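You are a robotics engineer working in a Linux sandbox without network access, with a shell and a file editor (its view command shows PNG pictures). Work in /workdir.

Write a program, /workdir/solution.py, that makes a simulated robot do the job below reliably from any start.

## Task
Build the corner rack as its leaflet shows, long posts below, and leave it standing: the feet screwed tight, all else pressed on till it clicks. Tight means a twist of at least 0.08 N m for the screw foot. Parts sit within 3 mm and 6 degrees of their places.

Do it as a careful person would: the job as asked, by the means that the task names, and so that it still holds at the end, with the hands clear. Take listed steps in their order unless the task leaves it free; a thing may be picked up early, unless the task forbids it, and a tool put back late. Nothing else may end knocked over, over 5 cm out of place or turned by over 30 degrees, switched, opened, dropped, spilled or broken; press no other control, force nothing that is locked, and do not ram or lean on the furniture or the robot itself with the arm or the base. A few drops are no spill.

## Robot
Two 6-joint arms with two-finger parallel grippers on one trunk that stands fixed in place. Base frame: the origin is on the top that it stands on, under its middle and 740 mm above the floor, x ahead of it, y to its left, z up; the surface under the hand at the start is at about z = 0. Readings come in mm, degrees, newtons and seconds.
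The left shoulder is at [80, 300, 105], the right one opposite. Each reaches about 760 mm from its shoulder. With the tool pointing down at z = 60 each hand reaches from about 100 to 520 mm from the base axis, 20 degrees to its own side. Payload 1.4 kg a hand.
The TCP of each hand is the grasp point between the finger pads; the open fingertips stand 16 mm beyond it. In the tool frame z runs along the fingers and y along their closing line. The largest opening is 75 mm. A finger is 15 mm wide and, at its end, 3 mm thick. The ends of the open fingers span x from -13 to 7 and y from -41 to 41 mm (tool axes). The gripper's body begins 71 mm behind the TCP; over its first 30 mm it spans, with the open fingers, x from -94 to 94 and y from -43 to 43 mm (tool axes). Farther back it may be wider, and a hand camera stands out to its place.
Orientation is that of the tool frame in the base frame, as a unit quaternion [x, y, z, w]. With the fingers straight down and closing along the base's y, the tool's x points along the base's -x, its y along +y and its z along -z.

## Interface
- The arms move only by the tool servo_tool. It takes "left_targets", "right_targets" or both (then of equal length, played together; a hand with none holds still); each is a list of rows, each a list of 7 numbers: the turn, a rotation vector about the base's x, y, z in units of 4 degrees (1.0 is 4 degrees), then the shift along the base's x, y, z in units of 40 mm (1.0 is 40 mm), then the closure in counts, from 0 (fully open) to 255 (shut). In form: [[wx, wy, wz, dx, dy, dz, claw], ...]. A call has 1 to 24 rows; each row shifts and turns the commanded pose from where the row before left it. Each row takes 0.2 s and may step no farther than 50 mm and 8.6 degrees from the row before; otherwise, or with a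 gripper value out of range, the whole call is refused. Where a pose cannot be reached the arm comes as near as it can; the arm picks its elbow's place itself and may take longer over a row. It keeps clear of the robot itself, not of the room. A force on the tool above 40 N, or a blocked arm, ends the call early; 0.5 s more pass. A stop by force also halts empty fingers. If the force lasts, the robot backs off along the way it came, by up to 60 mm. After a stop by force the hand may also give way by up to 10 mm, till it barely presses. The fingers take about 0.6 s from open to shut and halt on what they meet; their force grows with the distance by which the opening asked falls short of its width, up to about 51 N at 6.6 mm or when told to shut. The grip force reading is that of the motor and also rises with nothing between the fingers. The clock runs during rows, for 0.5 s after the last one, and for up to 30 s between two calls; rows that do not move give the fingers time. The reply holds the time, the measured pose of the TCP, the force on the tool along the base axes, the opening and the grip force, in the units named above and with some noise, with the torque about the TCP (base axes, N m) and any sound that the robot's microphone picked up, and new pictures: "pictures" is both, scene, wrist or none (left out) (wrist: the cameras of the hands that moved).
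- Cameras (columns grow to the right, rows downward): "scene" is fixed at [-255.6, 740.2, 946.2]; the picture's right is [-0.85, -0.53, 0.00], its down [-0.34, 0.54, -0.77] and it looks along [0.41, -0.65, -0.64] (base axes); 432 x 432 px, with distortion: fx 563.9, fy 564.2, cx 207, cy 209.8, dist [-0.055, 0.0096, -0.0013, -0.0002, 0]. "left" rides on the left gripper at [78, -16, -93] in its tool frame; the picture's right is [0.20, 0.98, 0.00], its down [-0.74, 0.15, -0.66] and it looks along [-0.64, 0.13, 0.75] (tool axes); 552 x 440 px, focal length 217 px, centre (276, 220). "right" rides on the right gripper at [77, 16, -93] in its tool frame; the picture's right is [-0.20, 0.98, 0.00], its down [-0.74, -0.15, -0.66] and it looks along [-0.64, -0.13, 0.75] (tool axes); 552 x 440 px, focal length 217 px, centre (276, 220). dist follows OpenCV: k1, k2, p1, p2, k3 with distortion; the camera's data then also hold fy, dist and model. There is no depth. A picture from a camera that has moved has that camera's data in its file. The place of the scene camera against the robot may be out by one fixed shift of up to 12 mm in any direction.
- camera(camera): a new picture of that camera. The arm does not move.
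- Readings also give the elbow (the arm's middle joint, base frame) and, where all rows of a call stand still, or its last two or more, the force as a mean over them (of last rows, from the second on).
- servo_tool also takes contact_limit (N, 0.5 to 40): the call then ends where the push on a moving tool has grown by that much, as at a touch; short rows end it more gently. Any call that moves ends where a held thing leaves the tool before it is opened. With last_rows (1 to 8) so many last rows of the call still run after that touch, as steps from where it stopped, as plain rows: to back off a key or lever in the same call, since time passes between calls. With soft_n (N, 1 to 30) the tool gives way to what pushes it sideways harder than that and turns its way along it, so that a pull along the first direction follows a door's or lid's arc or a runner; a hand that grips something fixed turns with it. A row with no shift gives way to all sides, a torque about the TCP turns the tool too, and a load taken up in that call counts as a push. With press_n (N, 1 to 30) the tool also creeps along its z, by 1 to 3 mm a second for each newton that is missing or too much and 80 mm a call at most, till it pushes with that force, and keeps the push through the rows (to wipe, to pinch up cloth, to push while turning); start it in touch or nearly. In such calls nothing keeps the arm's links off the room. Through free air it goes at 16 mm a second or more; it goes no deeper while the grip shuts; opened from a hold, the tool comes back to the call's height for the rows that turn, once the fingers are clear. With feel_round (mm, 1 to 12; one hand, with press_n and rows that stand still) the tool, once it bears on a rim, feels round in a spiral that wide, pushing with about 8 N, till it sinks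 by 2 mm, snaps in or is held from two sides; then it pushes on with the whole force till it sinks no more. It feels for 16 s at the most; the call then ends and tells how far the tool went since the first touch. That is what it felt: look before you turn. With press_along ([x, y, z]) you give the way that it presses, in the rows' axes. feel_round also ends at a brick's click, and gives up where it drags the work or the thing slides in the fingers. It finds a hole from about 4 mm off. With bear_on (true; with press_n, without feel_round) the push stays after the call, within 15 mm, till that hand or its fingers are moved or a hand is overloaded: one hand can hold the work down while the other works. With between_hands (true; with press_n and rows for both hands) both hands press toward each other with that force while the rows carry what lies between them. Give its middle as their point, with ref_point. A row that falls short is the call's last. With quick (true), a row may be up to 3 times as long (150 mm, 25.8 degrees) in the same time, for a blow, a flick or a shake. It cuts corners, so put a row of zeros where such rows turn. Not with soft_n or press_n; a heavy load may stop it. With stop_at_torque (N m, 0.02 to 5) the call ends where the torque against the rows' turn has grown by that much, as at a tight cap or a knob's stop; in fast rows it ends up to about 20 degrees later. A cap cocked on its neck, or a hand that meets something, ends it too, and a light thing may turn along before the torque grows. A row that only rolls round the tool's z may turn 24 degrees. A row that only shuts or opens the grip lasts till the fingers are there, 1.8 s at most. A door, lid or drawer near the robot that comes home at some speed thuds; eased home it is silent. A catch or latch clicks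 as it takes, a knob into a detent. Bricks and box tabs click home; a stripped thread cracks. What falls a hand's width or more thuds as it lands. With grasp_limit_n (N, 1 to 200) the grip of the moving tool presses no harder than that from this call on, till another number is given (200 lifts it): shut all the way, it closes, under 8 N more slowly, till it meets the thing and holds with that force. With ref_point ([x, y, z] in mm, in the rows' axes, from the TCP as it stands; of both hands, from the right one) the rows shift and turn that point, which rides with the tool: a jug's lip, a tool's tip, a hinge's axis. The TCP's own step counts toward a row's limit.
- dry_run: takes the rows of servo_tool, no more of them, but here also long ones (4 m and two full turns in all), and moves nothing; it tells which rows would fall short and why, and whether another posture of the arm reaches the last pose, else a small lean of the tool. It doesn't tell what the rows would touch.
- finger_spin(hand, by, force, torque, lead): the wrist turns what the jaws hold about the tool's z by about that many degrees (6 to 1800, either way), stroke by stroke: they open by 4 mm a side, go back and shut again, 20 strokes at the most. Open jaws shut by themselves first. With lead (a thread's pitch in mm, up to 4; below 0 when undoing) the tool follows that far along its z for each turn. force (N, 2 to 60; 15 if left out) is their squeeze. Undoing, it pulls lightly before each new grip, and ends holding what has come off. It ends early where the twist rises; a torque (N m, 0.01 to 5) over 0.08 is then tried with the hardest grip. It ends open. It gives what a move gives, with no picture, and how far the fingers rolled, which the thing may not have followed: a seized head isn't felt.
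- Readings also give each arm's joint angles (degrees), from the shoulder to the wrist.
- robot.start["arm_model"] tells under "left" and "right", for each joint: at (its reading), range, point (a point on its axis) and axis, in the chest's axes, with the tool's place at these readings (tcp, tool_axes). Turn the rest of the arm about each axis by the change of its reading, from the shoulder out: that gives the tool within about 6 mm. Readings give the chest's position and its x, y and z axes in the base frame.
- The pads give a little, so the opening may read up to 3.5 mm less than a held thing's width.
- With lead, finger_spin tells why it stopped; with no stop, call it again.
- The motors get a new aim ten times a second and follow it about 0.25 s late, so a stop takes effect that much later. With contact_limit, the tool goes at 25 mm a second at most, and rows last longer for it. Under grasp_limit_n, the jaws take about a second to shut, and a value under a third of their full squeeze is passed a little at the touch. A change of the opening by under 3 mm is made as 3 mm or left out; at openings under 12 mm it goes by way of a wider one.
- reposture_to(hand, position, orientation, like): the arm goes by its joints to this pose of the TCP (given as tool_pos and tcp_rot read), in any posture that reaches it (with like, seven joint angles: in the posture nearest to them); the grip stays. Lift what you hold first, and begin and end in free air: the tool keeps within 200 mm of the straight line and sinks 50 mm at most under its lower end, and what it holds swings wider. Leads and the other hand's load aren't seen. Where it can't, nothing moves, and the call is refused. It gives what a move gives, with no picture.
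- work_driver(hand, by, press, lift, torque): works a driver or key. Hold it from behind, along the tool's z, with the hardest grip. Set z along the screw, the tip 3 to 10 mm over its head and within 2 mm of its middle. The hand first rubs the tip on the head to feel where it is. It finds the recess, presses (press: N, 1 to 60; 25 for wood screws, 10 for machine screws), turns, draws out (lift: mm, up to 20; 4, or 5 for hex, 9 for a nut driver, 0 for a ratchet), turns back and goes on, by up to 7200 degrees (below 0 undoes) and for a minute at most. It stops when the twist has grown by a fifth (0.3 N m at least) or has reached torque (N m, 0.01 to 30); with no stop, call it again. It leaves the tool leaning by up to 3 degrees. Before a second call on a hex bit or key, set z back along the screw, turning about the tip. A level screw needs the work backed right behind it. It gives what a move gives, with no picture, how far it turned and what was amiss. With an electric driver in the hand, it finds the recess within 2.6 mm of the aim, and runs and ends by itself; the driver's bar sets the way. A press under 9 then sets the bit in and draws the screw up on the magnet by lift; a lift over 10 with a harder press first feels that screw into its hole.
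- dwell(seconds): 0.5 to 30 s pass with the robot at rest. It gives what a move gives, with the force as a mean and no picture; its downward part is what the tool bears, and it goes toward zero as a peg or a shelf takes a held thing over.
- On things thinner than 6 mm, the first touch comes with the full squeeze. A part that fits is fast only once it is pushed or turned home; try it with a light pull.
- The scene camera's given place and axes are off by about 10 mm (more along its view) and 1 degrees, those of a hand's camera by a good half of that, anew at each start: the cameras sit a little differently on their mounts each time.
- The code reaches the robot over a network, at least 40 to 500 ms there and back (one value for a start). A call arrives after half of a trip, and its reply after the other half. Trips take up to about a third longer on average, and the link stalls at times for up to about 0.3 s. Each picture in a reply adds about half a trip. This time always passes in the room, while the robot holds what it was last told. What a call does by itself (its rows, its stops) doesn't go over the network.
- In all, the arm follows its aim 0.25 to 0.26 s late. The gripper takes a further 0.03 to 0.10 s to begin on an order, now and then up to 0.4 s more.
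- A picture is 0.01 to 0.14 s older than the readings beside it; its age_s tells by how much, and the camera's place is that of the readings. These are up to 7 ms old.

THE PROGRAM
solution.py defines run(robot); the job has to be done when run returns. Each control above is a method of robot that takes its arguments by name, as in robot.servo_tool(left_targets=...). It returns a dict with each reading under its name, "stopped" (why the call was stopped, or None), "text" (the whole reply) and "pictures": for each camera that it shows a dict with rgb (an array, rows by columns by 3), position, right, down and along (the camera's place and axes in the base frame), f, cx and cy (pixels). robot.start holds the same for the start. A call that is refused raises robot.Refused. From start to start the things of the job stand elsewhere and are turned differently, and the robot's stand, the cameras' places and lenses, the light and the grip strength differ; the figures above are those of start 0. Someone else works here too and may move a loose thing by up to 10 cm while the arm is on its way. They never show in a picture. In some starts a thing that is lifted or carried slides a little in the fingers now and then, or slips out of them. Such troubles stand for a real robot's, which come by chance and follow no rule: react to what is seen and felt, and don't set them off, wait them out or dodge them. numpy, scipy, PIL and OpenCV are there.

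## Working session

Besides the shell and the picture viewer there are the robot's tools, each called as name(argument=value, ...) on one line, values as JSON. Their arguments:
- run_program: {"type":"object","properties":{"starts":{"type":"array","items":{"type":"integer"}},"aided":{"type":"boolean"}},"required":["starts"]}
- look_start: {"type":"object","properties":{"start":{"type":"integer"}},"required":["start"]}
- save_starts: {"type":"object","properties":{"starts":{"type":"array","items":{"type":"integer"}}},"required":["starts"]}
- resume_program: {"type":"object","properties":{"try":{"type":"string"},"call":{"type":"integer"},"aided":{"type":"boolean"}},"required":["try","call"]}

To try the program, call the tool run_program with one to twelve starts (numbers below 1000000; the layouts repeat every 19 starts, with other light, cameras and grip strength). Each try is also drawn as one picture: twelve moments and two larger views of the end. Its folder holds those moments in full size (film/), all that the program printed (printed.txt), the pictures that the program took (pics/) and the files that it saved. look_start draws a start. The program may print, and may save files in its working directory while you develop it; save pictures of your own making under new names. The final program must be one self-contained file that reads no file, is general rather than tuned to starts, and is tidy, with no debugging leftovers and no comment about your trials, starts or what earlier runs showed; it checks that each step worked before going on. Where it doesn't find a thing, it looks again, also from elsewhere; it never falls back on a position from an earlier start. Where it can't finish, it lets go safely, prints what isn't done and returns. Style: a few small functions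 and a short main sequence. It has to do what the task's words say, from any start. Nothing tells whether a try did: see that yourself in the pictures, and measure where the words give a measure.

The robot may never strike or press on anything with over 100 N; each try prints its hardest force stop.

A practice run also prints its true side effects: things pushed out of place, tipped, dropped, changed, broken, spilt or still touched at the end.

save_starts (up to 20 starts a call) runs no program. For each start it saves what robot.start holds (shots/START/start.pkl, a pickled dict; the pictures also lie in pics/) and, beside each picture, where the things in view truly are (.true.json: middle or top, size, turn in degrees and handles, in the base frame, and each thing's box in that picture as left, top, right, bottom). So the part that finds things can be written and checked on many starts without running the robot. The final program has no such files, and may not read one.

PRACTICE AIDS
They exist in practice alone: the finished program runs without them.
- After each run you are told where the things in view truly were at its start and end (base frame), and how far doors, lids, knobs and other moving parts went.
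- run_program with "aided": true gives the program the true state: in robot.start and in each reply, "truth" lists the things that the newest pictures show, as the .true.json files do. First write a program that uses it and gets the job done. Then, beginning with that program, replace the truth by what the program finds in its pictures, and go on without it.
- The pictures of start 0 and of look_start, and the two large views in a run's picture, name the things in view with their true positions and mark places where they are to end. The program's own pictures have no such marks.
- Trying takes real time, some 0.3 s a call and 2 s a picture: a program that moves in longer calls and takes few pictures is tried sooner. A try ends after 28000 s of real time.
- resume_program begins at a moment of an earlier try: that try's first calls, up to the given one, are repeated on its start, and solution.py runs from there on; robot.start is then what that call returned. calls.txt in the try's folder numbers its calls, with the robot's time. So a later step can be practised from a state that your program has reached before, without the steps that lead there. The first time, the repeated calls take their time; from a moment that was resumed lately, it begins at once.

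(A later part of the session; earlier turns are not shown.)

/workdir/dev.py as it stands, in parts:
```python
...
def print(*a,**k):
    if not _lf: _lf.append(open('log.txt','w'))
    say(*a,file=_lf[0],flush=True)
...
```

run_program(starts=[0,7,10,12], aided=true)

```text
start 0: the program ran to its end; ended at 3110 s after 1416 calls; force stops 1, the hardest at 40 N; side effects: none; picture: runs/031_start0/film.png
truly, at the start (base frame, mm): grey corner tray middle [407.0, -135.0, 15.0], turned 70.0 degrees; screw foot middle [270.0, -304.0, 23.0], turned -90.0 degrees; screw foot middle [270.0, -360.0, 23.0], turned -90.0 degrees; screw foot middle [270.0, -416.0, 23.0], turned -90.0 degrees; long post middle [438.0, -304.0, 59.0], turned -90.0 degrees; long post middle [438.0, -360.0, 59.0], turned -90.0 degrees; long post middle [438.0, -416.0, 59.0], turned -90.0 degrees; pink corner tray middle [267.0, 128.0, 15.0], turned -95.0 degrees; short post middle [382.0, -304.0, 43.0], turned -90.0 degrees; short post middle [382.0, -360.0, 43.0], turned -90.0 degrees; short post middle [382.0, -416.0, 43.0], turned -90.0 degrees; white corner tray middle [461.0, 124.0, 15.0], turned -92.0 degrees; post finial middle [545.0, -390.0, 11.0], turned 137.0 degrees; post finial middle [199.0, -200.0, 11.0], turned -10.0 degrees; post finial middle [218.0, -394.0, 11.0], turned -96.0 degrees; guard rail middle [451.0, -480.0, 4.0], turned 177.0 degrees
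truly, at the end (base frame, mm): grey corner tray middle [338.0, -109.0, 31.0], turned -173.0 degrees; screw foot middle [424.0, -70.0, 14.0], turned -42.0 degrees; screw foot middle [346.0, -171.0, 14.0], turned -61.0 degrees; screw foot middle [245.0, -93.0, 14.0], turned -170.0 degrees; long post middle [346.0, -171.0, 86.0], turned -22.0 degrees; long post middle [245.0, -93.0, 86.0], turned 8.0 degrees; long post middle [424.0, -70.0, 86.0], turned -23.0 degrees; pink corner tray middle [338.0, -109.0, 141.0], turned -173.0 degrees; short post middle [346.0, -171.0, 181.0], turned -53.0 degrees; short post middle [245.0, -93.0, 181.0], turned -23.0 degrees; short post middle [381.0, -476.0, 7.0], turned -48.0 degrees; white corner tray middle [461.0, 124.0, 15.0], turned -92.0 degrees; post finial middle [545.0, -390.0, 11.0], turned 137.0 degrees; post finial middle [199.0, -200.0, 11.0], turned -10.0 degrees; post finial middle [218.0, -394.0, 11.0], turned -96.0 degrees; guard rail middle [457.0, -483.0, 3.0], turned -179.0 degrees
stock 2; 0 84; 1 324; 2 418; 3 490; 4 530; 5 567; 6 608; 7 838; 8 900; 9 974; EXC Trouble('the fingers cannot get round the short post') ['persist', 'persist', 'press_on', 'put_in', 'take_for', 'lay_ready', 'free_up']
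calls 1417 real 1986

start 7: the program ran to its end; ended at 883 s after 433 calls; force stops 0; side effects: rk foot0 is still touched; picture: runs/031_start7/film.png
truly, at the start (base frame, mm): grey corner tray middle [341.0, -205.0, 15.0], turned 89.0 degrees; screw foot middle [275.0, -367.0, 23.0], turned -96.0 degrees; screw foot middle [269.0, -423.0, 23.0], turned -96.0 degrees; screw foot middle [263.0, -478.0, 23.0], turned -96.0 degrees; long post middle [442.0, -385.0, 59.0], turned -96.0 degrees; long post middle [436.0, -441.0, 59.0], turned -96.0 degrees; long post middle [430.0, -496.0, 59.0], turned -96.0 degrees; pink corner tray middle [207.0, 41.0, 15.0], turned 34.0 degrees; short post middle [387.0, -379.0, 43.0], turned -96.0 degrees; short post middle [381.0, -435.0, 43.0], turned -96.0 degrees; short post middle [374.0, -490.0, 43.0], turned -96.0 degrees; white corner tray middle [456.0, 66.0, 15.0], turned -85.0 degrees; post finial middle [182.0, -249.0, 11.0], turned -162.0 degrees; post finial middle [493.0, -125.0, 11.0], turned -136.0 degrees; post finial middle [503.0, -239.0, 11.0], turned 156.0 degrees; guard rail middle [487.0, -447.0, 30.0], turned -96.0 degrees
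truly, at the end (base frame, mm): grey corner tray middle [272.0, 33.0, 192.0], turned -18.0 degrees; screw foot middle [262.0, 22.0, 287.0], turned 167.0 degrees; screw foot middle [325.0, 2.0, 118.0], turned -10.0 degrees; screw foot middle [210.0, 26.0, 170.0], turned 170.0 degrees; long post middle [442.0, -385.0, 59.0], turned -96.0 degrees; long post middle [436.0, -441.0, 59.0], turned -96.0 degrees; long post middle [430.0, -496.0, 59.0], turned -96.0 degrees; pink corner tray middle [207.0, 41.0, 15.0], turned 34.0 degrees; short post middle [387.0, -379.0, 43.0], turned -96.0 degrees; short post middle [381.0, -435.0, 43.0], turned -96.0 degrees; short post middle [374.0, -490.0, 43.0], turned -96.0 degrees; white corner tray middle [456.0, 66.0, 15.0], turned -85.0 degrees; post finial middle [339.0, -276.0, 10.0], turned 153.0 degrees; post finial middle [256.0, 133.0, 10.0], turned 90.0 degrees; post finial middle [503.0, -239.0, 11.0], turned 156.0 degrees; guard rail middle [487.0, -447.0, 30.0], turned -96.0 degrees
stock 2; 0 86; 1 206; 2 349; EXC Trouble('the grey tray cannot be put in its place as it is held') ['persist', 'persist', 'free_hands', 'free_hand', 'set_down', 'carry']
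calls 434 real 549

start 10: the program ran to its end; ended at 518 s after 233 calls; force stops 0; side effects: rk foot0 is still touched; picture: runs/031_start10/film.png
truly, at the start (base frame, mm): grey corner tray middle [349.0, -62.0, 15.0], turned 90.0 degrees; screw foot middle [248.0, -257.0, 23.0], turned -91.0 degrees; screw foot middle [247.0, -313.0, 23.0], turned -91.0 degrees; screw foot middle [246.0, -369.0, 23.0], turned -91.0 degrees; long post middle [421.0, -261.0, 59.0], turned -88.0 degrees; long post middle [415.0, -315.0, 59.0], turned -91.0 degrees; long post middle [414.0, -371.0, 59.0], turned -91.0 degrees; pink corner tray middle [260.0, 170.0, 15.0], turned -92.0 degrees; short post middle [360.0, -258.0, 43.0], turned -91.0 degrees; short post middle [359.0, -314.0, 43.0], turned -91.0 degrees; short post middle [358.0, -370.0, 43.0], turned -91.0 degrees; white corner tray middle [465.0, 159.0, 15.0], turned -89.0 degrees; post finial middle [226.0, -206.0, 11.0], turned -4.0 degrees; post finial middle [491.0, -125.0, 11.0], turned 89.0 degrees; post finial middle [362.0, -206.0, 11.0], turned 24.0 degrees; guard rail middle [466.0, -316.0, 30.0], turned -91.0 degrees
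truly, at the end (base frame, mm): grey corner tray middle [323.0, -98.0, 44.0], turned -123.0 degrees; screw foot middle [395.0, -37.0, 61.0], turned -57.0 degrees; screw foot middle [296.0, -189.0, 61.0], turned -50.0 degrees; screw foot middle [246.0, -369.0, 23.0], turned -91.0 degrees; long post middle [421.0, -261.0, 59.0], turned -88.0 degrees; long post middle [415.0, -315.0, 59.0], turned -91.0 degrees; long post middle [414.0, -371.0, 59.0], turned -91.0 degrees; pink corner tray middle [260.0, 170.0, 15.0], turned -92.0 degrees; short post middle [360.0, -258.0, 43.0], turned -91.0 degrees; short post middle [359.0, -314.0, 43.0], turned -91.0 degrees; white corner tray middle [465.0, 159.0, 15.0], turned -89.0 degrees; post finial middle [226.0, -206.0, 11.0], turned -4.0 degrees; post finial middle [491.0, -125.0, 11.0], turned 89.0 degrees; post finial middle [362.0, -206.0, 11.0], turned 24.0 degrees; guard rail middle [466.0, -316.0, 30.0], turned -91.0 degrees; little drawer middle [270.0, 364.0, 19.0], turned -180.0 degrees
stock 2; 0 100; 1 214; EXC Trouble('the grey tray cannot be put in its place as it is held') ['persist', 'persist', 'free_hands', 'free_hand', 'set_down', 'carry']
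calls 234 real 340

start 12: the program ran to its end; ended at 3171 s after 1696 calls; force stops 0; side effects: rk mid is still touched; picture: runs/031_start12/film.png
truly, at the start (base frame, mm): grey corner tray middle [373.0, -61.0, 15.0], turned 90.0 degrees; screw foot middle [268.0, -243.0, 23.0], turned -85.0 degrees; screw foot middle [272.0, -299.0, 23.0], turned -85.0 degrees; screw foot middle [277.0, -354.0, 23.0], turned -85.0 degrees; long post middle [435.0, -229.0, 59.0], turned -85.0 degrees; long post middle [440.0, -284.0, 59.0], turned -85.0 degrees; long post middle [445.0, -340.0, 59.0], turned -85.0 degrees; pink corner tray middle [177.0, 118.0, 15.0], turned -72.0 degrees; short post middle [379.0, -233.0, 43.0], turned -85.0 degrees; short post middle [384.0, -289.0, 43.0], turned -85.0 degrees; short post middle [389.0, -345.0, 43.0], turned -85.0 degrees; white corner tray middle [469.0, 160.0, 15.0], turned -90.0 degrees; post finial middle [192.0, -171.0, 11.0], turned -29.0 degrees; post finial middle [380.0, -418.0, 11.0], turned -139.0 degrees; post finial middle [186.0, -73.0, 11.0], turned -64.0 degrees; guard rail middle [274.0, -110.0, 4.0], turned -90.0 degrees
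truly, at the end (base frame, mm): grey corner tray middle [386.0, -122.0, 33.0], turned 157.0 degrees; screw foot middle [314.0, -62.0, 15.0], turned -168.0 degrees; screw foot middle [361.0, -180.0, 15.0], turned 180.0 degrees; long post middle [362.0, -178.0, 90.0], turned -47.0 degrees; long post middle [481.0, -130.0, 87.0], turned 19.0 degrees; long post middle [315.0, -59.0, 87.0], turned 100.0 degrees; pink corner tray middle [134.0, 111.0, 15.0], turned -60.0 degrees; short post middle [379.0, -234.0, 43.0], turned -85.0 degrees; short post middle [384.0, -289.0, 43.0], turned -85.0 degrees; short post middle [389.0, -345.0, 43.0], turned -85.0 degrees; white corner tray middle [469.0, 160.0, 15.0], turned -90.0 degrees; post finial middle [380.0, -418.0, 11.0], turned -139.0 degrees; post finial middle [186.0, -73.0, 11.0], turned -64.0 degrees; guard rail middle [273.0, -109.0, 4.0], turned -88.0 degrees; drawer knob middle [380.0, 370.0, 20.0], turned -90.0 degrees; little drawer middle [270.0, 364.0, 19.0], turned -180.0 degrees
stock 2; 0 108; 1 241; 2 444; 3 508; 4 572; 5 1127; 6 1387; EXC Missing('the pink tray is not where it was') ['persist', 'persist', 'press_on', 'put_in', 'take_for', 'fetch', 'grasp']
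calls 1697 real 1608
```

```bash
cd /workdir; cat > v.py <<'E'
# usage: v.py run start [fromstep [tostep]] [-a]  compact log view; hides good measures unless -a
import sys,re
a=[x for x in sys.argv[1:] if x[0]!='-']; al='-a' in sys.argv
lo=int(a[2]) if len(a)>2 else -1; hi=int(a[3]) if len(a)>3 else 99; step=-1; fn=[]
for l in open(f'runs/{int(a[0]):03d}_start{a[1]}/log.txt'):
    l=l.rstrip()
    if l.startswith('STEP'): step=int(l.split()[1])
    if not lo<=step<=hi or l.startswith(('MARK','Traceback','<run_path>')): continue
    m=re.match(r'  File .* in (\S+)',l)
    if m: fn.append(m[1]); continue
    if fn and l.startswith('    ') and not l.startswith(('      down','      push')): continue
    if fn: print('   TB',' '.join(fn)); fn=[]
    m=re.match(r'   measure .* q([\d.]+) h\d+ \[(.*)\] err (.*)',l)
    if m and not al:
        e=max(abs(float(v)) for v in m[3].split(',')) if m[3]!='None' else 0
        if float(m[1])>0.6 and e<=2 and max(abs(float(v)) for v in m[2].split())<4: continue
    if not al and (re.match(r'\s+\d{4} 0\.',l) or 'snap' in l): continue
    print(re.sub(r'np\.float64|[\']','',re.sub(r' +',' ',l)).replace('[ ','[')[:210])
if fn: print('   TB',' '.join(fn))
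E
python3 v.py 31 0 1
```

```text
STEP 1 foot call 84 t 219.1
 relocate grey tray right [408.1 -133.9 15. ] [295. -151.2 15. ] [7.8 7.8 7.8 8. 7.9]
 gripped grey tray at 26.6 of 27.2 [-0. -0.3 -0.2 -0.5 -0.3 0.3]
 down -7.0 [0.2 -0.1 -0.1 1. 0.3 0.1] [0.2, 0.5, 5.3]
 gripped foot at 26.0 of 27.2 [0. -0.3 0.2 0.1 -0.1 1.3]
 measure foot q0.55 h42 [0.5 -0.1 -0. 0.4 0.9 -0.5] err 0,1,-2
 together foot [(0, r, 0.65, 49, 2,3,-5), (0, l, 0.6, 35, -2,1,-7), (1, r, 0.91, 220, -0,0,0), (1, l, 0.96, 152, -2,3,-5)]
 [0.6 -5. -0. 2.1 0.1 -0.8 -0.3 -0.4 0.4 2.1 1.2 0.1 1.3 0.5 -0.3 -1.7 0.8 -5.7] 18.1
 down 2.0 [0.2 -0.6 0.1 1.7 0.8 10.8] [1.5, 0.7, 6.9]
 # 150 {stopped: stopped in row 2 (left hand): the force on the tool passed its limit a}
stopped in row 2 (left hand): the force on the tool passed its limit at 40 N (the readings are from after the stop); the commanded pose is now the measured one; trying again
   TB screw_foot screw_tight twist follow
 stock foot q0.32 h74 [0.2 -0.1 -0.1 -2.2 -3.3 0.5]
 seek: lost [] 9
 gripped foot at 26.0 of 27.2 [0. -0.1 0. -0.6 0.1 0.5]
 measure foot q0.67 h55 [-6.2 5.3 -0. -1.4 -2.3 1.2] err -1,-2,-1
 measure grey tray q0.74 h184 [-0.3 0.2 11.4 -12.9 -5.4 28. ] err -2,-0,-0
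 together foot [(0, r, 0.72, 60, -3,-2,-0), (0, l, 0.52, 27, -4,-3,-0), (1, r, 0.73, 175, -2,-1,1), (1, l, 0.83, 157, -4,-1,-4)]
 [-1.1 -2.6 0.2 3.6 -0. -4.7 -3.5 -0.8 5.3 2.4 -4.3 -2.8 0.6 0.2 -0.4 -2.6 1.5 -5. ] 29.3
 down -4.0 [-0.1 -0.1 -0.1 0.4 -0.4 2.1] [-0.7, 3.8, -3.1]
 measure grey tray q0.88 h260 [2.6 0.2 -3.7 7.1 2.9 -24.6] err -0,1,-0
STEP 2 foot call 324 t 759.1
 gripped foot at 26.0 of 27.2 [-0. 0.1 -0.1 0.4 -0.2 0.4]
 measure foot q0.58 h41 [0.8 -2. -0. 0.9 -0.1 -0.2] err -1,-0,-1
 measure grey tray q0.60 h103 [-0.1 -0. -1.4 -0.4 0.8 0.6] err 1,-1,1
 together foot [(0, r, 0.66, 48, -1,2,-2), (0, l, 0.0, 0, 0,0,-0), (1, r, 0.79, 267, 0,1,-0), (1, l, 0.65, 55, -1,-1,-6)]
 [-0.1 -1.7 -0. -0.8 0. 1.5 0.2 -0.3 0.8 -0.6 2.1 -0.7 0. 0. 0. 0. 0. 0. ] 0.6
 down 2.0 [0.2 -0.2 -0.2 1.1 0.1 9. ] [1.8, 2.2, 5.1]
STEP 3 turning the grey tray over call 418 t 998.2
 site 300 -120 75 6.3 26.4 [(inf, 9.0), (2.0, inf), (1.6, 30.4), (inf, 10.2), (4.5, 10.2), (inf, 10.3)]
 handover 1.1630861218115573 1.1630861218115573 [337. 33.6 158. ] [0.3 1. -0. ] 2.951225434104005
 gripped grey tray at 26.3 of 27.2 [0.1 0.2 0. 0.6 -0.4 0.7]
 gripped grey tray at 2.2 of 2.5 [-0.5 -0.9 0.4 3.4 -1.5 1.2]
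 down -7.0 [-0.1 0. 0. -0.8 2.4 -0.1] [0.7, -3.5, 5.4]
 measure grey tray q0.90 h454 [-0.1 0.2 -0. -0.9 5.5 0.3] err 1,2,0
STEP 4 long post call 490 t 1170.7
== long post right [438.5 -303.7 58.9] 0.7 tilt 20
 gripped long post at 12.6 of 14.0 [-0.1 -0.2 0.1 0.1 0.7 1.5]
 together long post [(0, r, 0.8, 117, 1,1,-1), (0, l, 0.74, 83, -2,-2,-2), (1, r, 0.73, 318, -1,2,0), (1, l, 0.87, 425, -2,0,0)]
 [-0.2 -0.5 0.1 2.1 0. -2.3 -0.4 0. -0.9 4.1 2.8 0.1 0.3 0.2 -0.2 -0.9 -2. -0.1] 3.5
 down -7.0 [0.4 -0.1 -0.1 0.4 0.6 0.4] [0.9, 1.6, 7.0]
 push 18 True [-0.7 0.8 0.7 -3.2 -0.7 -3.3] [-0.1, -0.1, 16.2] 5.1
STEP 5 long post call 530 t 1246.1
== long post right [437.4 -358. 58.8] 0.7 tilt 20
 gripped long post at 12.6 of 14.0 [0.1 -0.2 -0.1 0.1 0.2 0.5]
 together long post [(0, r, 0.77, 110, 1,3,-2), (0, l, 0.88, 69, -1,-1,-1), (1, r, 0.78, 469, 0,1,-0), (1, l, 0.86, 406, -1,-0,0)]
 [-0.2 -0.6 0.1 2. -0.1 -2.2 -0.1 0.1 0.3 -0.2 1.5 -0.3 0.2 0.1 -0.3 -0.3 -1.5 0.5] 4.0
 down -7.0 [0.3 -0.1 -0.3 0.6 0.7 1. ] [0.3, 1.7, 7.7]
 push 18 True [-1. 0.7 0.7 -1.9 -1.1 -3. ] [1.4, 2.4, 18.0] 4.5
STEP 6 long post call 567 t 1318.2
== long post right [436.8 -413. 58.6] 0.6 tilt 20
 gripped long post at 12.6 of 14.0 [-0.1 0.1 0. -0.4 -0.2 0.5]
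 together long post [(0, r, 0.77, 98, 1,3,-2), (0, l, 0.93, 77, -1,-0,-1), (1, r, 0.85, 73, 0,1,-1), (1, l, 0.83, 497, -1,-1,0)]
 [0.1 -0.6 -0.1 1.6 0.1 -1.5 0.2 0.3 0.1 -0.5 2.3 0.1 -0.1 -0.2 -0.4 -1.2 -2.2 0.3] 2.6
 down -7.0 [0.2 -0.4 -0.3 -0.3 0.8 0.6] [2.2, 0.8, 4.1]
 push 18 True [-0.9 0.9 0.8 -2.3 -1.2 -4.4] [-0.7, -0.1, 15.8] 4.7
STEP 7 pink tray call 608 t 1400.5
== pink tray left [266.4 130.3 14.8] 1.7 tilt 24
 gripped pink tray at 2.0 of 2.5 [-0. 0.1 0.2 -0.1 -1.1 0.9]
 together pink tray [(0, l, 0.84, 377, -1,0,-0), (1, l, 0.77, 100, -1,1,-0)]
 [0. 0.1 0. -0. -0. -0. -2.4 -1.8 0.9 0.4 0.1 -0.4 0. 0. 0. 0. 0. 0. ] 4.2
 down 11.0 [-0. 0. -0. -4. 7.4 17.8] [0.9, -0.7, 7.4]
 together pink tray [(0, l, 0.83, 372, -1,1,-0), (1, l, 0.73, 95, -2,3,0)]
 [0. 0.3 0. -0. 0. -0. 0.3 -0.2 -0.2 -1.5 -0.3 0.4 0. 0. 0. 0. 0. 0. ] 0.2
 down 11.0 [0.2 0.1 0. -4.5 8.1 17.2] [1.4, -3.2, 7.8]
 together pink tray [(0, l, 0.83, 372, 1,-0,1), (1, l, 0.68, 93, -1,3,1)]
 [-0. 0.3 0. -0. 0. -0. 0.3 0.2 0. -1.1 0. 1.1 0. 0. 0. 0. 0. 0. ] 0.3
 down 8.0 [-0. -0.1 0.1 -2.2 5.1 16. ] [0.7, -2.1, 8.3]
 together pink tray [(0, l, 0.82, 366, 0,1,0), (1, l, 0.69, 85, -1,4,1)]
 [-0. 0.3 -0. -0. 0. -0. -1.3 -1.2 0.7 0.4 -0.6 -0.2 0. 0. 0. 0. 0. 0. ] 1.7
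 down 11.0 [-0.8 -0.4 -0.1 -1.1 2.5 19.9] [0.6, -1.1, 6.7]
the pink tray does not go into its socket; trying again
 measure pink tray q0.18 h78 [4.8 -6.5 -0.7 6.1 2.5 5.1] err 6,4,7
 down 11.0 [0.2 -0.3 0.1 0.4 0.7 17.2] [-0.6, 0.6, 5.5]
 measure pink tray q0.88 h460 [-0. 0.2 0.3 -4.9 -2.3 -0.4] err -1,1,-0
 stock grey tray q0.15 h216 [0. 3.1 -0.6 0.9 0.7 2.2]
 seek: lost [] 9
== pink tray right [262.4 126.3 14.8] 1.6 tilt 24
 gripped pink tray at 2.2 of 2.5 [-1.4 0.5 0.1 -3. -4.6 -5.7]
 measure pink tray q0.81 h263 [-0.5 -0.7 -0.3 2.6 -2.2 -4.1] err 1,2,1
 together pink tray [(0, r, 0.76, 246, 0,1,1), (0, l, 0.85, 414, -1,-0,-0), (1, r, 0.79, 23, 1,1,0), (1, l, 0.79, 342, -1,-1,-1)]
 [-0.1 -0. -0. -0.3 0. 0.1 -0. 0.2 -0.3 0.9 0.2 -0. -0.3 0. 0.1 -1.8 -1.2 -0.9] 1.8
 down -7.0 [0.4 -0.5 0. -0.3 -0.2 1.5] [3.0, 1.4, 5.1]
 press pink tray right 3.9 tilt 16 5.205218182988532
 down -7.0 [0.3 -0.4 -0.1 0.9 -0.3 -2.2] [1.6, 1.8, 5.1]
 push 22 True [-1. 1.4 1.1 -4.9 0.1 -4.8] [0.4, -0.4, 19.9] 5.3
STEP 8 short post call 838 t 1858.2
== short post right [382.8 -303.8 42.9] 0.8 tilt 28
 gripped short post at 12.6 of 14.0 [0.1 -0.2 -0.2 0.4 -0. 0.4]
 measure short post q0.76 h80 [-1.2 -2.6 -0.1 1.2 -0.9 -2.6] err -0,-0,-4
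 measure short post q0.72 h72 [-0.2 0.1 0. 2.2 0.8 -1. ] err 2,2,-4
 together short post [(0, r, 0.71, 71, 4,1,-5), (0, l, 0.79, 50, -1,2,-7), (1, r, 0.8, 384, 0,0,0), (1, l, 0.86, 445, -1,-0,0)]
 [-0.2 2.2 0. -0.6 0.2 0.7 0.1 0.2 0.3 -1.1 -1.8 0.8 0.1 -0.2 -0.3 -3. -0.3 -0.9] 8.9
 down 2.0 [0.4 -0.6 -0.3 -1.4 -0.9 8.5] [0.7, 0.5, 3.9]
 together short post [(0, r, 0.8, 79, 2,0,-1), (0, l, 0.66, 50, -5,-1,-5), (1, r, 0.8, 364, 0,1,0), (1, l, 0.87, 494, -1,0,-0)]
 [-0.1 -0.2 0.1 0.2 -0. -0.4 -0.1 0. 0.2 0.2 0.8 -0.1 0.2 0. -0.4 -3.4 -1.2 -1.5] 18.3
 down -7.0 [0. -0.2 0.1 1.8 0.6 -4.1] [1.4, 0.4, 1.8]
 push 18 True [-1.5 1.6 0.9 -2.9 -0.4 -4. ] [1.0, -0.9, 16.5] 6.5
STEP 9 short post call 900 t 1976.2
== short post right [382. -360.2 42.7] 0.8 tilt 28
 gripped short post at 12.6 of 14.0 [-0.2 0.1 0.2 0.4 -0.2 1.2]
 measure short post q0.81 h88 [-1.2 -3.5 -0. 0.5 -0.3 -1.5] err 1,0,-3
 measure short post q0.74 h75 [-1.8 2.1 -0. 1.2 1.3 -1.1] err 1,2,-4
 together short post [(0, r, 0.83, 84, 3,4,-5), (0, l, 0.68, 39, -2,3,-6), (1, r, 0.77, 680, -0,1,-0), (1, l, 0.77, 499, -2,-0,0)]
 [-0.3 1.8 0.2 -1.8 0. 1.3 0. 0.1 0.7 2.1 -1.8 -0.1 -0.1 -0.1 -0.3 -2.6 -0.5 -0. ] 8.8
 down 2.0 [0.7 -0.5 -0.1 -0.8 -0.8 9.3] [-0.7, -0.4, 5.7]
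 together short post [(0, r, 0.8, 82, -0,2,-4), (0, l, 0.57, 42, -4,2,-5), (1, r, 0.79, 710, 0,1,-0), (1, l, 0.75, 682, -1,-0,-0)]
 [0.4 -1. -0.3 1.8 0.2 -0.4 0. 0.2 -0.2 0.4 0.5 0.1 0. -0.2 -0.4 -2.1 0. -1.2] 8.5
 down -7.0 [0.6 -0.4 -0.1 1. 1.6 -4. ] [0.1, 1.2, 1.9]
 press short post right 3.8 tilt 20 5.5266658176295955
 gripped short post at 12.6 of 14.0 [-0.2 0.2 0.1 -0.8 -0.5 -0.6]
 push 18 True [-1.6 1.2 0.9 -1.8 -0.3 -3.7] [-0.1, 0.6, 15.1] 5.0
STEP 10 short post call 974 t 2116.8
== short post right [381.9 -416.2 42.6] 0.8 tilt 28
 gripped short post at 12.6 of 14.0 [-0.1 0. -0. 0.5 -0.1 -0.5]
 together short post [(0, r, 0.83, 85, 3,1,-1), (0, l, 0.87, 55, -0,0,0), (1, r, 0.89, 56, -0,0,0), (1, l, 0.79, 836, -2,-0,1)]
 [-0. -1.8 -0. 1.7 0.1 -1.7 0.2 0.1 0.3 -0.5 0.2 0.5 -0.2 -0.1 0. -2. -0.8 0.5] 1.3
 down 14.0 [0.8 -1.4 0. 6.1 4.4 21. ] [3.3, 1.8, 0.8]
 together short post [(0, r, 0.82, 84, 2,1,-0), (0, l, 0.76, 47, -0,0,0), (1, r, 0.81, 50, -1,1,0), (1, l, 0.81, 865, -2,-0,0)]
 [0.1 0.9 -0.1 -0.1 0.1 0.7 0. -0. -0. -0.2 0.4 -0.6 -0.2 -0. -0.1 -2. -1.3 0.2] 1.3
 down 8.0 [0.1 -0.9 -0.1 3.2 1.8 14.1] [0.8, -1.6, -0.4]
 together short post [(0, r, 0.8, 82, 3,2,-0), (0, l, 0.81, 57, 1,-0,-0), (1, r, 0.85, 50, -0,1,1), (1, l, 0.82, 771, -1,0,1)]
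 [0. -0.5 -0. 0.2 -0. -0.7 0. -0. 0.2 0.1 0.4 0.4 -0.3 -0.1 -0. -1.3 -1. 0.2] 0.9
 down 11.0 [0.7 -1.2 -0.1 5.8 3.6 17.4] [7.0, 4.7, 5.9]
 together short post [(0, r, 0.86, 89, 1,1,0), (0, l, 0.98, 64, 0,-1,0), (1, r, 0.93, 57, -0,1,1), (1, l, 0.84, 864, -2,-0,0)]
 [-0. -0.2 0. 0.2 -0. -0. 0.1 0. 0. -0.3 -0.4 0.1 -0.2 -0.1 -0.1 -1.4 -1.1 -0.2] 0.5
 down 14.0 [0.8 -1.2 0. 5.4 3.9 21.5] [3.7, 1.0, 3.4]
the short post does not go into its socket; trying again
 down -7.0 [-0.2 -0.1 0.6 0.2 1.4 -0.7] [1.0, -0.7, 5.9]
 seek: lost [] 9
== short post right [383.4 -416.2 42.5] 0.8 tilt 28
 measure short post q0.83 h69 [0.2 -0.2 -0.2 1.9 -1.1 -0. ] err 3,-1,-1
 gripped short post at 12.6 of 14.0 [0.3 -0.2 0. 0.2 0.5 0.2]
 together short post [(0, r, 0.89, 104, 3,1,-0), (0, l, 0.71, 44, -1,-1,-1), (1, r, 0.83, 48, 0,1,1), (1, l, 0.8, 850, -2,-0,0)]
 [0. -3. 0.1 2.7 -0. -2.6 0.3 0.3 0.2 -1.2 0.1 0.8 -0.1 -0.3 -0.1 -1.9 -0.9 -0.4] 3.0
 down 14.0 [0.7 -1.3 0.1 8.4 5.4 20.8] [2.1, 2.1, 1.9]
 together short post [(0, r, 0.82, 89, 1,1,2), (0, l, 0.86, 57, -1,-0,-0), (1, r, 0.66, 38, 6,1,-1), (1, l, 0.84, 891, -2,-0,1)]
 [0.2 1.2 -0.1 -0.5 0.1 0.6 0.1 0.5 0.9 -0.2 0.1 -0.2 -0.4 -0.7 -1. -1.9 -2.2 0.8] 13.7
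 down 14.0 [0.7 -1.1 0. 7.1 4.6 20.1] [2.3, 1.8, 1.8]
 together short post [(0, r, 0.78, 85, 2,1,-1), (0, l, 0.96, 70, 3,-1,1), (1, r, 0.64, 36, 5,-1,1), (1, l, 0.85, 353, -2,-1,1)]
 [-0.1 -0. 0. 0.1 0.1 -0. 0. 0.2 -0. 0.2 -0.3 0.4 -0.3 -0.7 -0.9 -2.4 -2.3 0.2] 11.3
 down 14.0 [0.8 -1.1 0.1 7.7 4.8 20.5] [2.2, 1.4, 0.9]
 together short post [(0, r, 0.78, 86, 2,1,-0), (0, l, 0.57, 31, -2,-0,-0), (1, r, 0.67, 38, 4,5,-0), (1, l, 0.77, 745, -2,0,0)]
 [0. 0.9 -0. -0.6 -0.1 0.7 0.3 0.6 -1.6 -1.6 2.7 -0.6 -0.7 -1.4 0.5 -2.9 -1.3 1.1] 19.5
 down 14.0 [0.8 -1.3 0.2 7.7 5.3 21.1] [2.9, 1.0, 2.2]
the short post does not go into its socket; trying again
 down 8.0 [0. 0. 0.5 1. 2.1 14.6] [0.1, 0.0, 5.5]
 measure short post q0.17 h14 [1.1 0.3 0.1 6.7 -7.3 0.2] err 8,-10,-16
the short post is not where it was; trying again
 stock short post q0.09 h13 [-0.2 0.5 0. -3.4 1.5 -0. ]
 seek: lost [] 9
the fingers cannot get round the short post; trying again
 seek: lost [] 9
the fingers cannot get round the short post; trying again
 seek: lost [] 9
the fingers cannot get round the short post; trying again
 stock finial q0.55 h30 [0.1 0.1 0.5 1.1 1.4 -0.1]
 seek: lost [] 9
the fingers cannot get round the short post; trying again
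   TB run experiment persist persist press_on put_in take_for lay_ready free_up
```

```bash
cd /workdir; python3 v.py 31 7 3 | head -30; python3 v.py 31 10 2 | head -12; python3 v.py 31 12 2 | cut -c1-170 | grep -v '^ \[' | head -150
```

```text
STEP 3 turning the grey tray over call 349 t 720.1
 site 340 -140 180 7.4 20.6 [(1.8, inf), (2.3, inf), (1.4, 30.5), (inf, 10.2), (inf, 10.3), (inf, 10.2)]
 relocate finial right [493.7 -124.6 10.5] [256.8 118.3 10.5] [12.8 13.9 11.2 10.5 11.8 9.2 8.9 8.7 8.7 9.2]
 measure finial q0.66 h42 [-0.6 -4.2 -5.8 -0.7 0.5 -0.9] err 0,1,-1
 gripped finial at 29.4 of 31.1 [-0.1 0.1 0. 0.5 -0.5 1. ]
 measure finial q0.53 h40 [-0.3 0.7 1.2 0.4 -5.5 4.9] err -0,-7,5
 down 2.0 [0.6 -0.2 0.1 0.6 1.4 9.4] [-0.1, 0.0, 1.1]
 measure finial q0.51 h31 [0.8 1. -15.9 -0. 12.2 0.3] err 1,-1,-0
 relocate finial right [181.6 -249.9 10.5] [344.6 -278.2 10.5] [12.8 17.8 9.9 8.6 11.4]
 gripped finial at 29.8 of 31.2 [-0.2 0.2 -0.1 -0.1 -0.5 0.6]
 down -7.0 [-0.2 0.2 0.2 0.9 -0.2 -0.6] [0.8, 0.1, 6.0]
 measure finial q0.78 h51 [-0.7 0.2 4.7 -5.7 2.5 -0.1] err -0,0,0
 handover 2.0406253804737777 2.0406253804737777 [278.8 36.7 202.8] [0.2 1. -0. ] 10.956314659286477
 gripped grey tray at 26.4 of 27.2 [0.3 0. -0.2 -0.9 0.6 0.1]
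 measure grey tray q0.62 h156 [-2.1 -179.2 -0.2 0.9 -1.5 27. ] err 3,-2,27
 measure grey tray q0.54 h136 [-0.8 0.4 0.1 -0.1 0.7 0.2] err -4,-26,1
a goal lies out of reach; trying again
the grey tray cannot be put in its place as it is held; trying again
the grey tray cannot be put in its place as it is held; trying again
the grey tray cannot be put in its place as it is held; trying again
the grey tray cannot be put in its place as it is held; trying again
the grey tray cannot be put in its place as it is held; trying again
the grey tray cannot be put in its place as it is held; trying again
   TB run experiment persist persist free_hands free_hand set_down carry

STEP 2 foot call 214 t 464.2
 relocate grey tray right [322.7 -99. 15. ] [295. -126.2 15. ] [8. 8. 8.5 8.7 8.3 7.8 7.9 7.8 8.3 8.4]
 gripped grey tray at 26.4 of 27.2 [-0. -0.3 -0.1 0.4 -0.4 -0. ]
 measure grey tray q0.64 h209 [150.3 -98.9 1.2 1.2 -0.5 26. ] err 0,-1,26
the grey tray cannot be put in its place as it is held; trying again
the grey tray cannot be put in its place as it is held; trying again
the grey tray cannot be put in its place as it is held; trying again
the grey tray cannot be put in its place as it is held; trying again
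the grey tray cannot be put in its place as it is held; trying again
the grey tray cannot be put in its place as it is held; trying again
the grey tray cannot be put in its place as it is held; trying again
   TB run experiment persist persist free_hands free_hand set_down carry
STEP 2 foot call 241 t 488.0
 relocate grey tray right [390. -68.4 15. ] [401.9 -59.7 15. ] [10.2 12.2 13.5 9.9 10. ]
 gripped grey tray at 26.0 of 27.2 [0. 0.2 0.2 -0.4 0.6 0.8]
 measure grey tray q0.53 h81 [0.2 -0.5 0.2 3.1 1. 0.2] err -0,-0,-0
 down -7.0 [-0.9 -0.2 0.1 -2.9 -5.4 -0. ] [3.8, 3.2, 6.2]
 measure grey tray q0.80 h152 [-0.1 -0.3 2.3 -0. -6.9 -0. ] err 1,-1,-0
 measure foot q0.66 h44 [-0.6 -5.3 -5.2 -1.1 -0.5 0.1] err -1,-1,-1
 gripped foot at 26.5 of 27.2 [-0. -0.1 0.2 1. -0.2 0.6]
 measure foot q0.58 h41 [-0.1 3.5 -0.1 0.2 0.3 -0.4] err -2,-1,-1
 together foot [(0, r, 0.61, 36, 3,4,-7), (0, l, 0.63, 29, 0,0,-4), (1, r, 0.88, 105, -0,1,0), (1, l, 0.77, 162, -1,3,-4)]
 down 2.0 [0. -0. -0. -1.2 -0.7 10.4] [3.5, 2.6, 7.0]
 measure grey tray q0.79 h96 [-0. -0. 3.1 4.4 5.5 0.1] err -0,2,0
STEP 3 turning the grey tray over call 444 t 890.3
 site 380 -100 45 9.6 26.1 [(3.9, 9.0), (3.5, inf), (1.6, 30.5), (3.9, 10.2), (3.7, 10.2), (inf, 10.1)]
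 handover 1.1745930800983548 1.4941383746865375 [322.4 -26.2 199.7] [0.2 1. 0. ] 0.15645122599365724
 measure grey tray q0.81 h267 [0.2 0.1 -0.6 -2.1 3.3 0.5] err -1,3,0
 gripped grey tray at 26.7 of 27.2 [0.1 -0.7 0.1 3.1 1.5 3.4]
 measure grey tray q0.75 h235 [-0.4 -0.8 -0.3 3.2 -1.2 4.2] err -0,2,1
 measure grey tray q0.50 h163 [-0.7 2.9 -1.1 -4.4 2.4 0.4] err -1,1,2
 measure grey tray q0.60 h274 [0.8 1.8 -0.1 2. -2.7 -1.3] err 1,-1,0
 gripped grey tray at 3.1 of 2.5 [0.3 0.5 0.2 1.1 1.1 -0.2]
 measure grey tray q0.81 h282 [-1.1 0. 4.1 2.1 -0.5 0.9] err -1,-0,2
 down -4.0 [-0.9 -0.1 -0. -1. -1.3 2.8] [2.1, -2.1, 0.8]
STEP 4 long post call 508 t 1016.7
== long post right [435.2 -229.1 58.9] 0.7 tilt 20
 measure long post q0.82 h64 [-0.4 -4.1 6.5 3.4 1.8 -0.2] err 4,2,-0
 gripped long post at 12.6 of 14.0 [0. -0.2 0.3 1. -0.6 0.2]
 measure long post q0.73 h80 [-0.8 -1.9 2.9 1.1 -0.4 0.5] err 4,0,0
 measure long post q0.79 h86 [-0.5 1.8 0. 0.1 0.1 -1. ] err 3,2,-1
 together long post [(0, r, 0.67, 76, 4,1,-4), (0, l, 0.63, 50, 1,-1,-1), (1, r, 0.58, 251, 1,1,-1), (1, l, 0.61, 171, 1,-0,0)]
 down -7.0 [0.5 -0.8 0. 1.5 1.6 0.3] [1.3, 0.9, 8.6]
 push 14 True [0.7 -0.2 1.4 -3.4 -3.3 -3.4] [-2.3, 0.7, 15.5] 6.0
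STEP 5 long post call 572 t 1111.5
== long post right [439.9 -284.9 58.9] 0.7 tilt 20
 gripped long post at 12.6 of 14.0 [-0.3 -0.1 0.2 0.7 0.4 -0. ]
 measure long post q0.61 h65 [-2. 2. -0. 0.7 0.8 -1.9] err 2,3,-3
 together long post [(0, r, 0.67, 71, 3,3,-4), (0, l, 0.65, 51, 2,-3,-3), (1, r, 0.53, 293, 1,1,-1), (1, l, 0.72, 362, 1,0,0)]
 down 5.0 [-0. 0. 0.1 -5. -4.7 13. ] [1.3, 2.5, 6.9]
 together long post [(0, r, 0.61, 66, 2,1,-3), (0, l, 0.53, 40, 0,-1,-0), (1, r, 0.5, 279, 1,0,-1), (1, l, 0.76, 371, -0,-1,-1)]
 down 5.0 [-0.1 0.1 -0. -6. -6.2 11.8] [0.2, 1.5, 7.2]
 together long post [(0, r, 0.69, 74, 3,3,-1), (0, l, 0.78, 64, 2,0,0), (1, r, 0.53, 294, 1,0,-1), (1, l, 0.71, 366, 0,0,1)]
 down 5.0 [-0.3 0. 0. -6.5 -6.6 12.6] [1.4, 1.9, 8.1]
 together long post [(0, r, 0.61, 66, 1,2,-2), (0, l, 0.61, 47, 0,-1,1), (1, r, 0.49, 269, 1,-0,-2), (1, l, 0.75, 379, 0,-1,-0)]
 down 8.0 [-0.7 0.7 -0.1 -9. -10.1 14.6] [2.1, 1.9, 6.8]
the long post does not go into its socket; trying again
 measure long post q0.49 h53 [0.4 1.2 -0.7 1.6 -1.3 -0.9] err 2,-2,-1
 down 8.0 [-0.1 0.2 0. -3.6 -1.5 14.3] [2.5, 0.5, 6.4]
 measure long post q0.15 h13 [-0.6 0.5 -0.4 0.1 0.9 -0. ] err -0,4,-16
the long post is not where it was; trying again
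 stock long post q0.13 h36 [-6.6 1.4 4. 6.2 5.9 -0. ]
 seek: lost [] 9
== long post right [444.7 -340.6 59.3] 0.6 tilt 20
 gripped long post at 12.6 of 14.0 [-0.4 0.2 0.2 -0.5 0.6 0.5]
 measure long post q0.55 h61 [0.9 1.9 -0. 0.9 0. -0.8] err -1,-1,1
 measure long post q0.84 h83 [3.4 -4.1 1.6 3.1 3.1 -0.1] err 3,6,-0
 together long post [(0, r, 0.83, 83, 5,4,-3), (0, l, 0.71, 61, -1,0,-0), (1, r, 0.59, 223, 0,0,-29), (1, l, 0.35, 184, -12,18,-1)]
a goal lies out of reach; trying again
 measure long post q0.77 h79 [0.6 1.1 0. -0. -0. -0.3] err 5,-3,-3
 down 5.0 [-0.1 -0.7 -0.4 -0.1 -2.7 13. ] [1.1, 0.0, 3.5]
 measure long post q0.43 h37 [-9.6 1.1 -6.7 3. 8.4 0. ] err 8,9,-16
 stock grey tray q0.41 h462 [-0.3 -0.8 5.3 5.8 -4.8 0.5]
 stock guard rail q0.55 h372 [-0. -0.2 2.5 -0.7 0.7 -0.9]
 stock long post q0.06 h10 [0.2 0.4 2.9 -6.7 2.5 -0.2]
 seek: lost [] 9
 push out long post [487.8 -282.6 27.3] [-29.9 2.1 0. ] 5.946724331368936
 measure long post q0.69 h135 [-0.2 0.8 4.2 -1.1 0.8 0.1] err 1,0,-1
 seek: lost [] 9
 push out long post [462.3 -271.4 26.6] [-29.9 2.1 0. ] 7.687336339972439
 stock grey tray q0.23 h223 [0.4 2.1 3.4 6.6 3.4 -0.6]
 seek: lost [grey tray] 9
 seek: lost [] 18
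 push out long post [462.3 -260.4 27.8] [-29.3 -6.2 0. ] 6.397782246870851
 stock short post q0.50 h101 [-0.2 -0.3 -0.7 -1.1 -0.3 -1.1]
 stock finial q0.52 h66 [0.3 -0.2 0.2 -0. -0.1 -0. ]
 seek: lost [] 9
there is no better place for the long post; trying again
 seek: lost [] 9
== long post right [491.2 -338.2 28.2] 5.1 tilt 80
 gripped long post at 12.7 of 14.0 [0.1 -0.1 0. -0.7 0.7 0.9]
 together long post [(0, r, 0.86, 30, 3,1,0), (0, l, 0.75, 77, -0,-1,0), (1, r, 0.57, 231, 1,2,-0), (1, l, 0.75, 354, -2,-1,-0)]
 down -7.0 [0. -1.1 0.1 1.5 -1.5 0.2] [-0.3, -0.6, 2.7]
 press long post right 3.5 tilt 18 5.877725216605421
 measure long post q0.72 h71 [0.6 -2.4 0.3 -0.1 -7.9 -0.2] err 1,3,-1
 gripped long post at 12.7 of 14.0 [0.7 -0.7 0.3 5. 5. 5.3]
 push 14 True [0.7 -0.4 1.5 -3.8 -3.5 -4.7] [-1.8, 0.5, 15.2] 5.5
STEP 6 long post call 1127 t 2133.1
 relocate long post right [462. -272.8 27.6] [272.7 63.1 7. ] [9.4 11.6 10.4 9.5 10.5]
 gripped long post at 12.7 of 14.0 [-0.1 0. 0.2 -0.8 1.3 0.4]
 down -7.0 [-1.2 0.6 0. -6.1 -10.4 -3.5] [1.7, 1.6, 6.9]
 measure long post q0.80 h57 [1.1 2.1 -0.5 -9.4 -12.4 -0.2] err -2,1,-0
== long post left [263.3 50.7 6.8] 4.1 tilt 90
 gripped long post at 12.7 of 14.0 [-0.2 0.2 0.2 0. 0.6 0.2]
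 measure long post q0.95 h201 [0.6 0. -0. 0.4 -1.1 0.9] err 1,-4,4
 together long post [(0, l, 0.99, 202, 3,-5,6), (0, r, 0.5, 53, -2,1,1), (1, l, 0.88, 182, -2,4,3), (1, r, 0.32, 94, -1,2,-2)]
 down 8.0 [-0.6 -0.2 -0. 0.5 -1.4 15.2] [-0.7, 0.0, 1.9]
 together long post [(0, l, 0.97, 197, 1,-6,6), (0, r, 0.44, 58, -9,-7,5), (1, l, 0.93, 203, 0,2,6), (1, r, 0.58, 194, -0,1,1)]
 down 8.0 [-0.2 -0.6 0.1 0.5 -0.1 15.4] [-4.0, 1.8, 1.5]
 together long post [(0, l, 0.97, 199, 2,-5,5), (0, r, 0.49, 53, 1,1,1), (1, l, 0.98, 209, 3,1,5), (1, r, 0.55, 194, 2,1,-1)]
 down 8.0 [-0.4 -0.7 0. 0.5 -0.8 14.6] [0.1, -0.4, 0.2]
 together long post [(0, l, 0.96, 196, 1,-5,5), (0, r, 0.47, 51, -3,0,3), (1, l, 0.96, 209, 1,-2,4), (1, r, 0.43, 141, 3,2,-3)]
 down 8.0 [-0.4 -0.9 0.1 2.8 -0.4 16.1] [-6.8, 3.4, 3.7]
the long post does not go into its socket; trying again
 measure long post q0.95 h200 [0.6 -0.1 0. -0.1 -0.7 -0.6] err 1,-1,-3
 down -7.0 [-0.1 -0.1 -0.1 0.5 0.2 -1.8] [0.7, -0.4, 1.7]
 stock grey tray q0.54 h1023 [0.4 -0.5 2.8 -2.1 3. -0. ]
 stock finial q0.54 h61 [0.2 -0.1 0.1 -0.3 0.1 -0.2]
 seek: lost [] 9
== long post left [264.8 53.9 6.7] 3.5 tilt 90
 gripped long post at 12.7 of 14.0 [-0.1 -0.2 -0.1 -0.1 -0.7 -0.5]
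 measure long post q0.94 h195 [0.8 0.2 0. 0.4 -0.9 1.2] err 2,-3,4
 together long post [(0, l, 0.98, 197, 2,-5,5), (0, r, 0.79, 77, 9,7,2), (1, l, 0.94, 211, 0,-2,0), (1, r, 0.56, 203, 0,2,-1)]
 down -1.0 [-0.2 -0.6 -0.3 -0.2 -0.5 7.7] [-1.1, -0.1, 2.2]
 press long post right 4.5 tilt 18 7.268860533999127
 measure long post q0.64 h56 [-0.6 0.4 -0.3 3.4 7.9 0.1] err 3,3,-4
 gripped long post at 12.7 of 14.0 [0.7 -2. -0. 10.8 4.7 7.2]
 push 14 True [0.6 -0.8 1.4 -1.7 -3.8 -5.9] [3.2, 1.5, 16.2] 6.9
STEP 7 pink tray call 1387 t 2571.0
== pink tray right [177.8 119.5 14.2] 1.8 tilt 44
 measure pink tray q0.59 h201 [0.3 -0.7 -0.4 -2.5 0.3 0.6] err -2,1,-0
 gripped pink tray at 0.0 of 2.5 [2.1 -0.9 0.2 7.4 17.5 1.3]
the pink tray is not where it was; trying again
 seek: lost [] 9
== pink tray right [164.8 120.9 14.8] 1.6 tilt 34
 measure pink tray q0.60 h256 [0.3 -1. -0. -1.1 0.7 -0.1] err -1,1,-0
 gripped pink tray at 0.0 of 2.5 [2.4 -0.9 -0.1 7.4 19.4 1.3]
the pink tray is not where it was; trying again
 seek: lost [] 9
== pink tray right [159.8 120.6 14.8] 1.6 tilt 44
 measure pink tray q0.58 h202 [-0.2 -0.4 0.6 -2.6 0.5 0. ] err -2,1,-0
 gripped pink tray at 0.0 of 2.5 [2.2 -1. -0. 7.5 17.9 1.3]
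the pink tray is not where it was; trying again
 seek: lost [] 9
== pink tray right [156.5 118.7 15.4] 1.6 tilt 44
 gripped pink tray at 0.0 of 2.5 [2.2 -1.3 0. 7.2 18.2 1.3]
the pink tray is not where it was; trying again
 seek: lost [] 9
== pink tray right [150.3 115.5 14.8] 1.7 tilt 34
 gripped pink tray at 0.0 of 2.5 [2. -0.4 0.1 5.7 18.9 1. ]
the pink tray is not where it was; trying again
 seek: lost [] 9
== pink tray right [144.2 113.8 14.9] 1.7 tilt 34
 gripped pink tray at 0.0 of 2.5 [2.2 -0.7 0.1 6. 19.6 1. ]
the pink tray is not where it was; trying again
 seek: lost [] 9
== pink tray right [139.3 112.1 14.7] 1.7 tilt 34
 gripped pink tray at 0.0 of 2.5 [2.2 -0.6 -0.2 6.2 20. 0.8]
the pink tray is not where it was; trying again
   TB run experiment persist persist press_on put_in take_for fetch grasp
```

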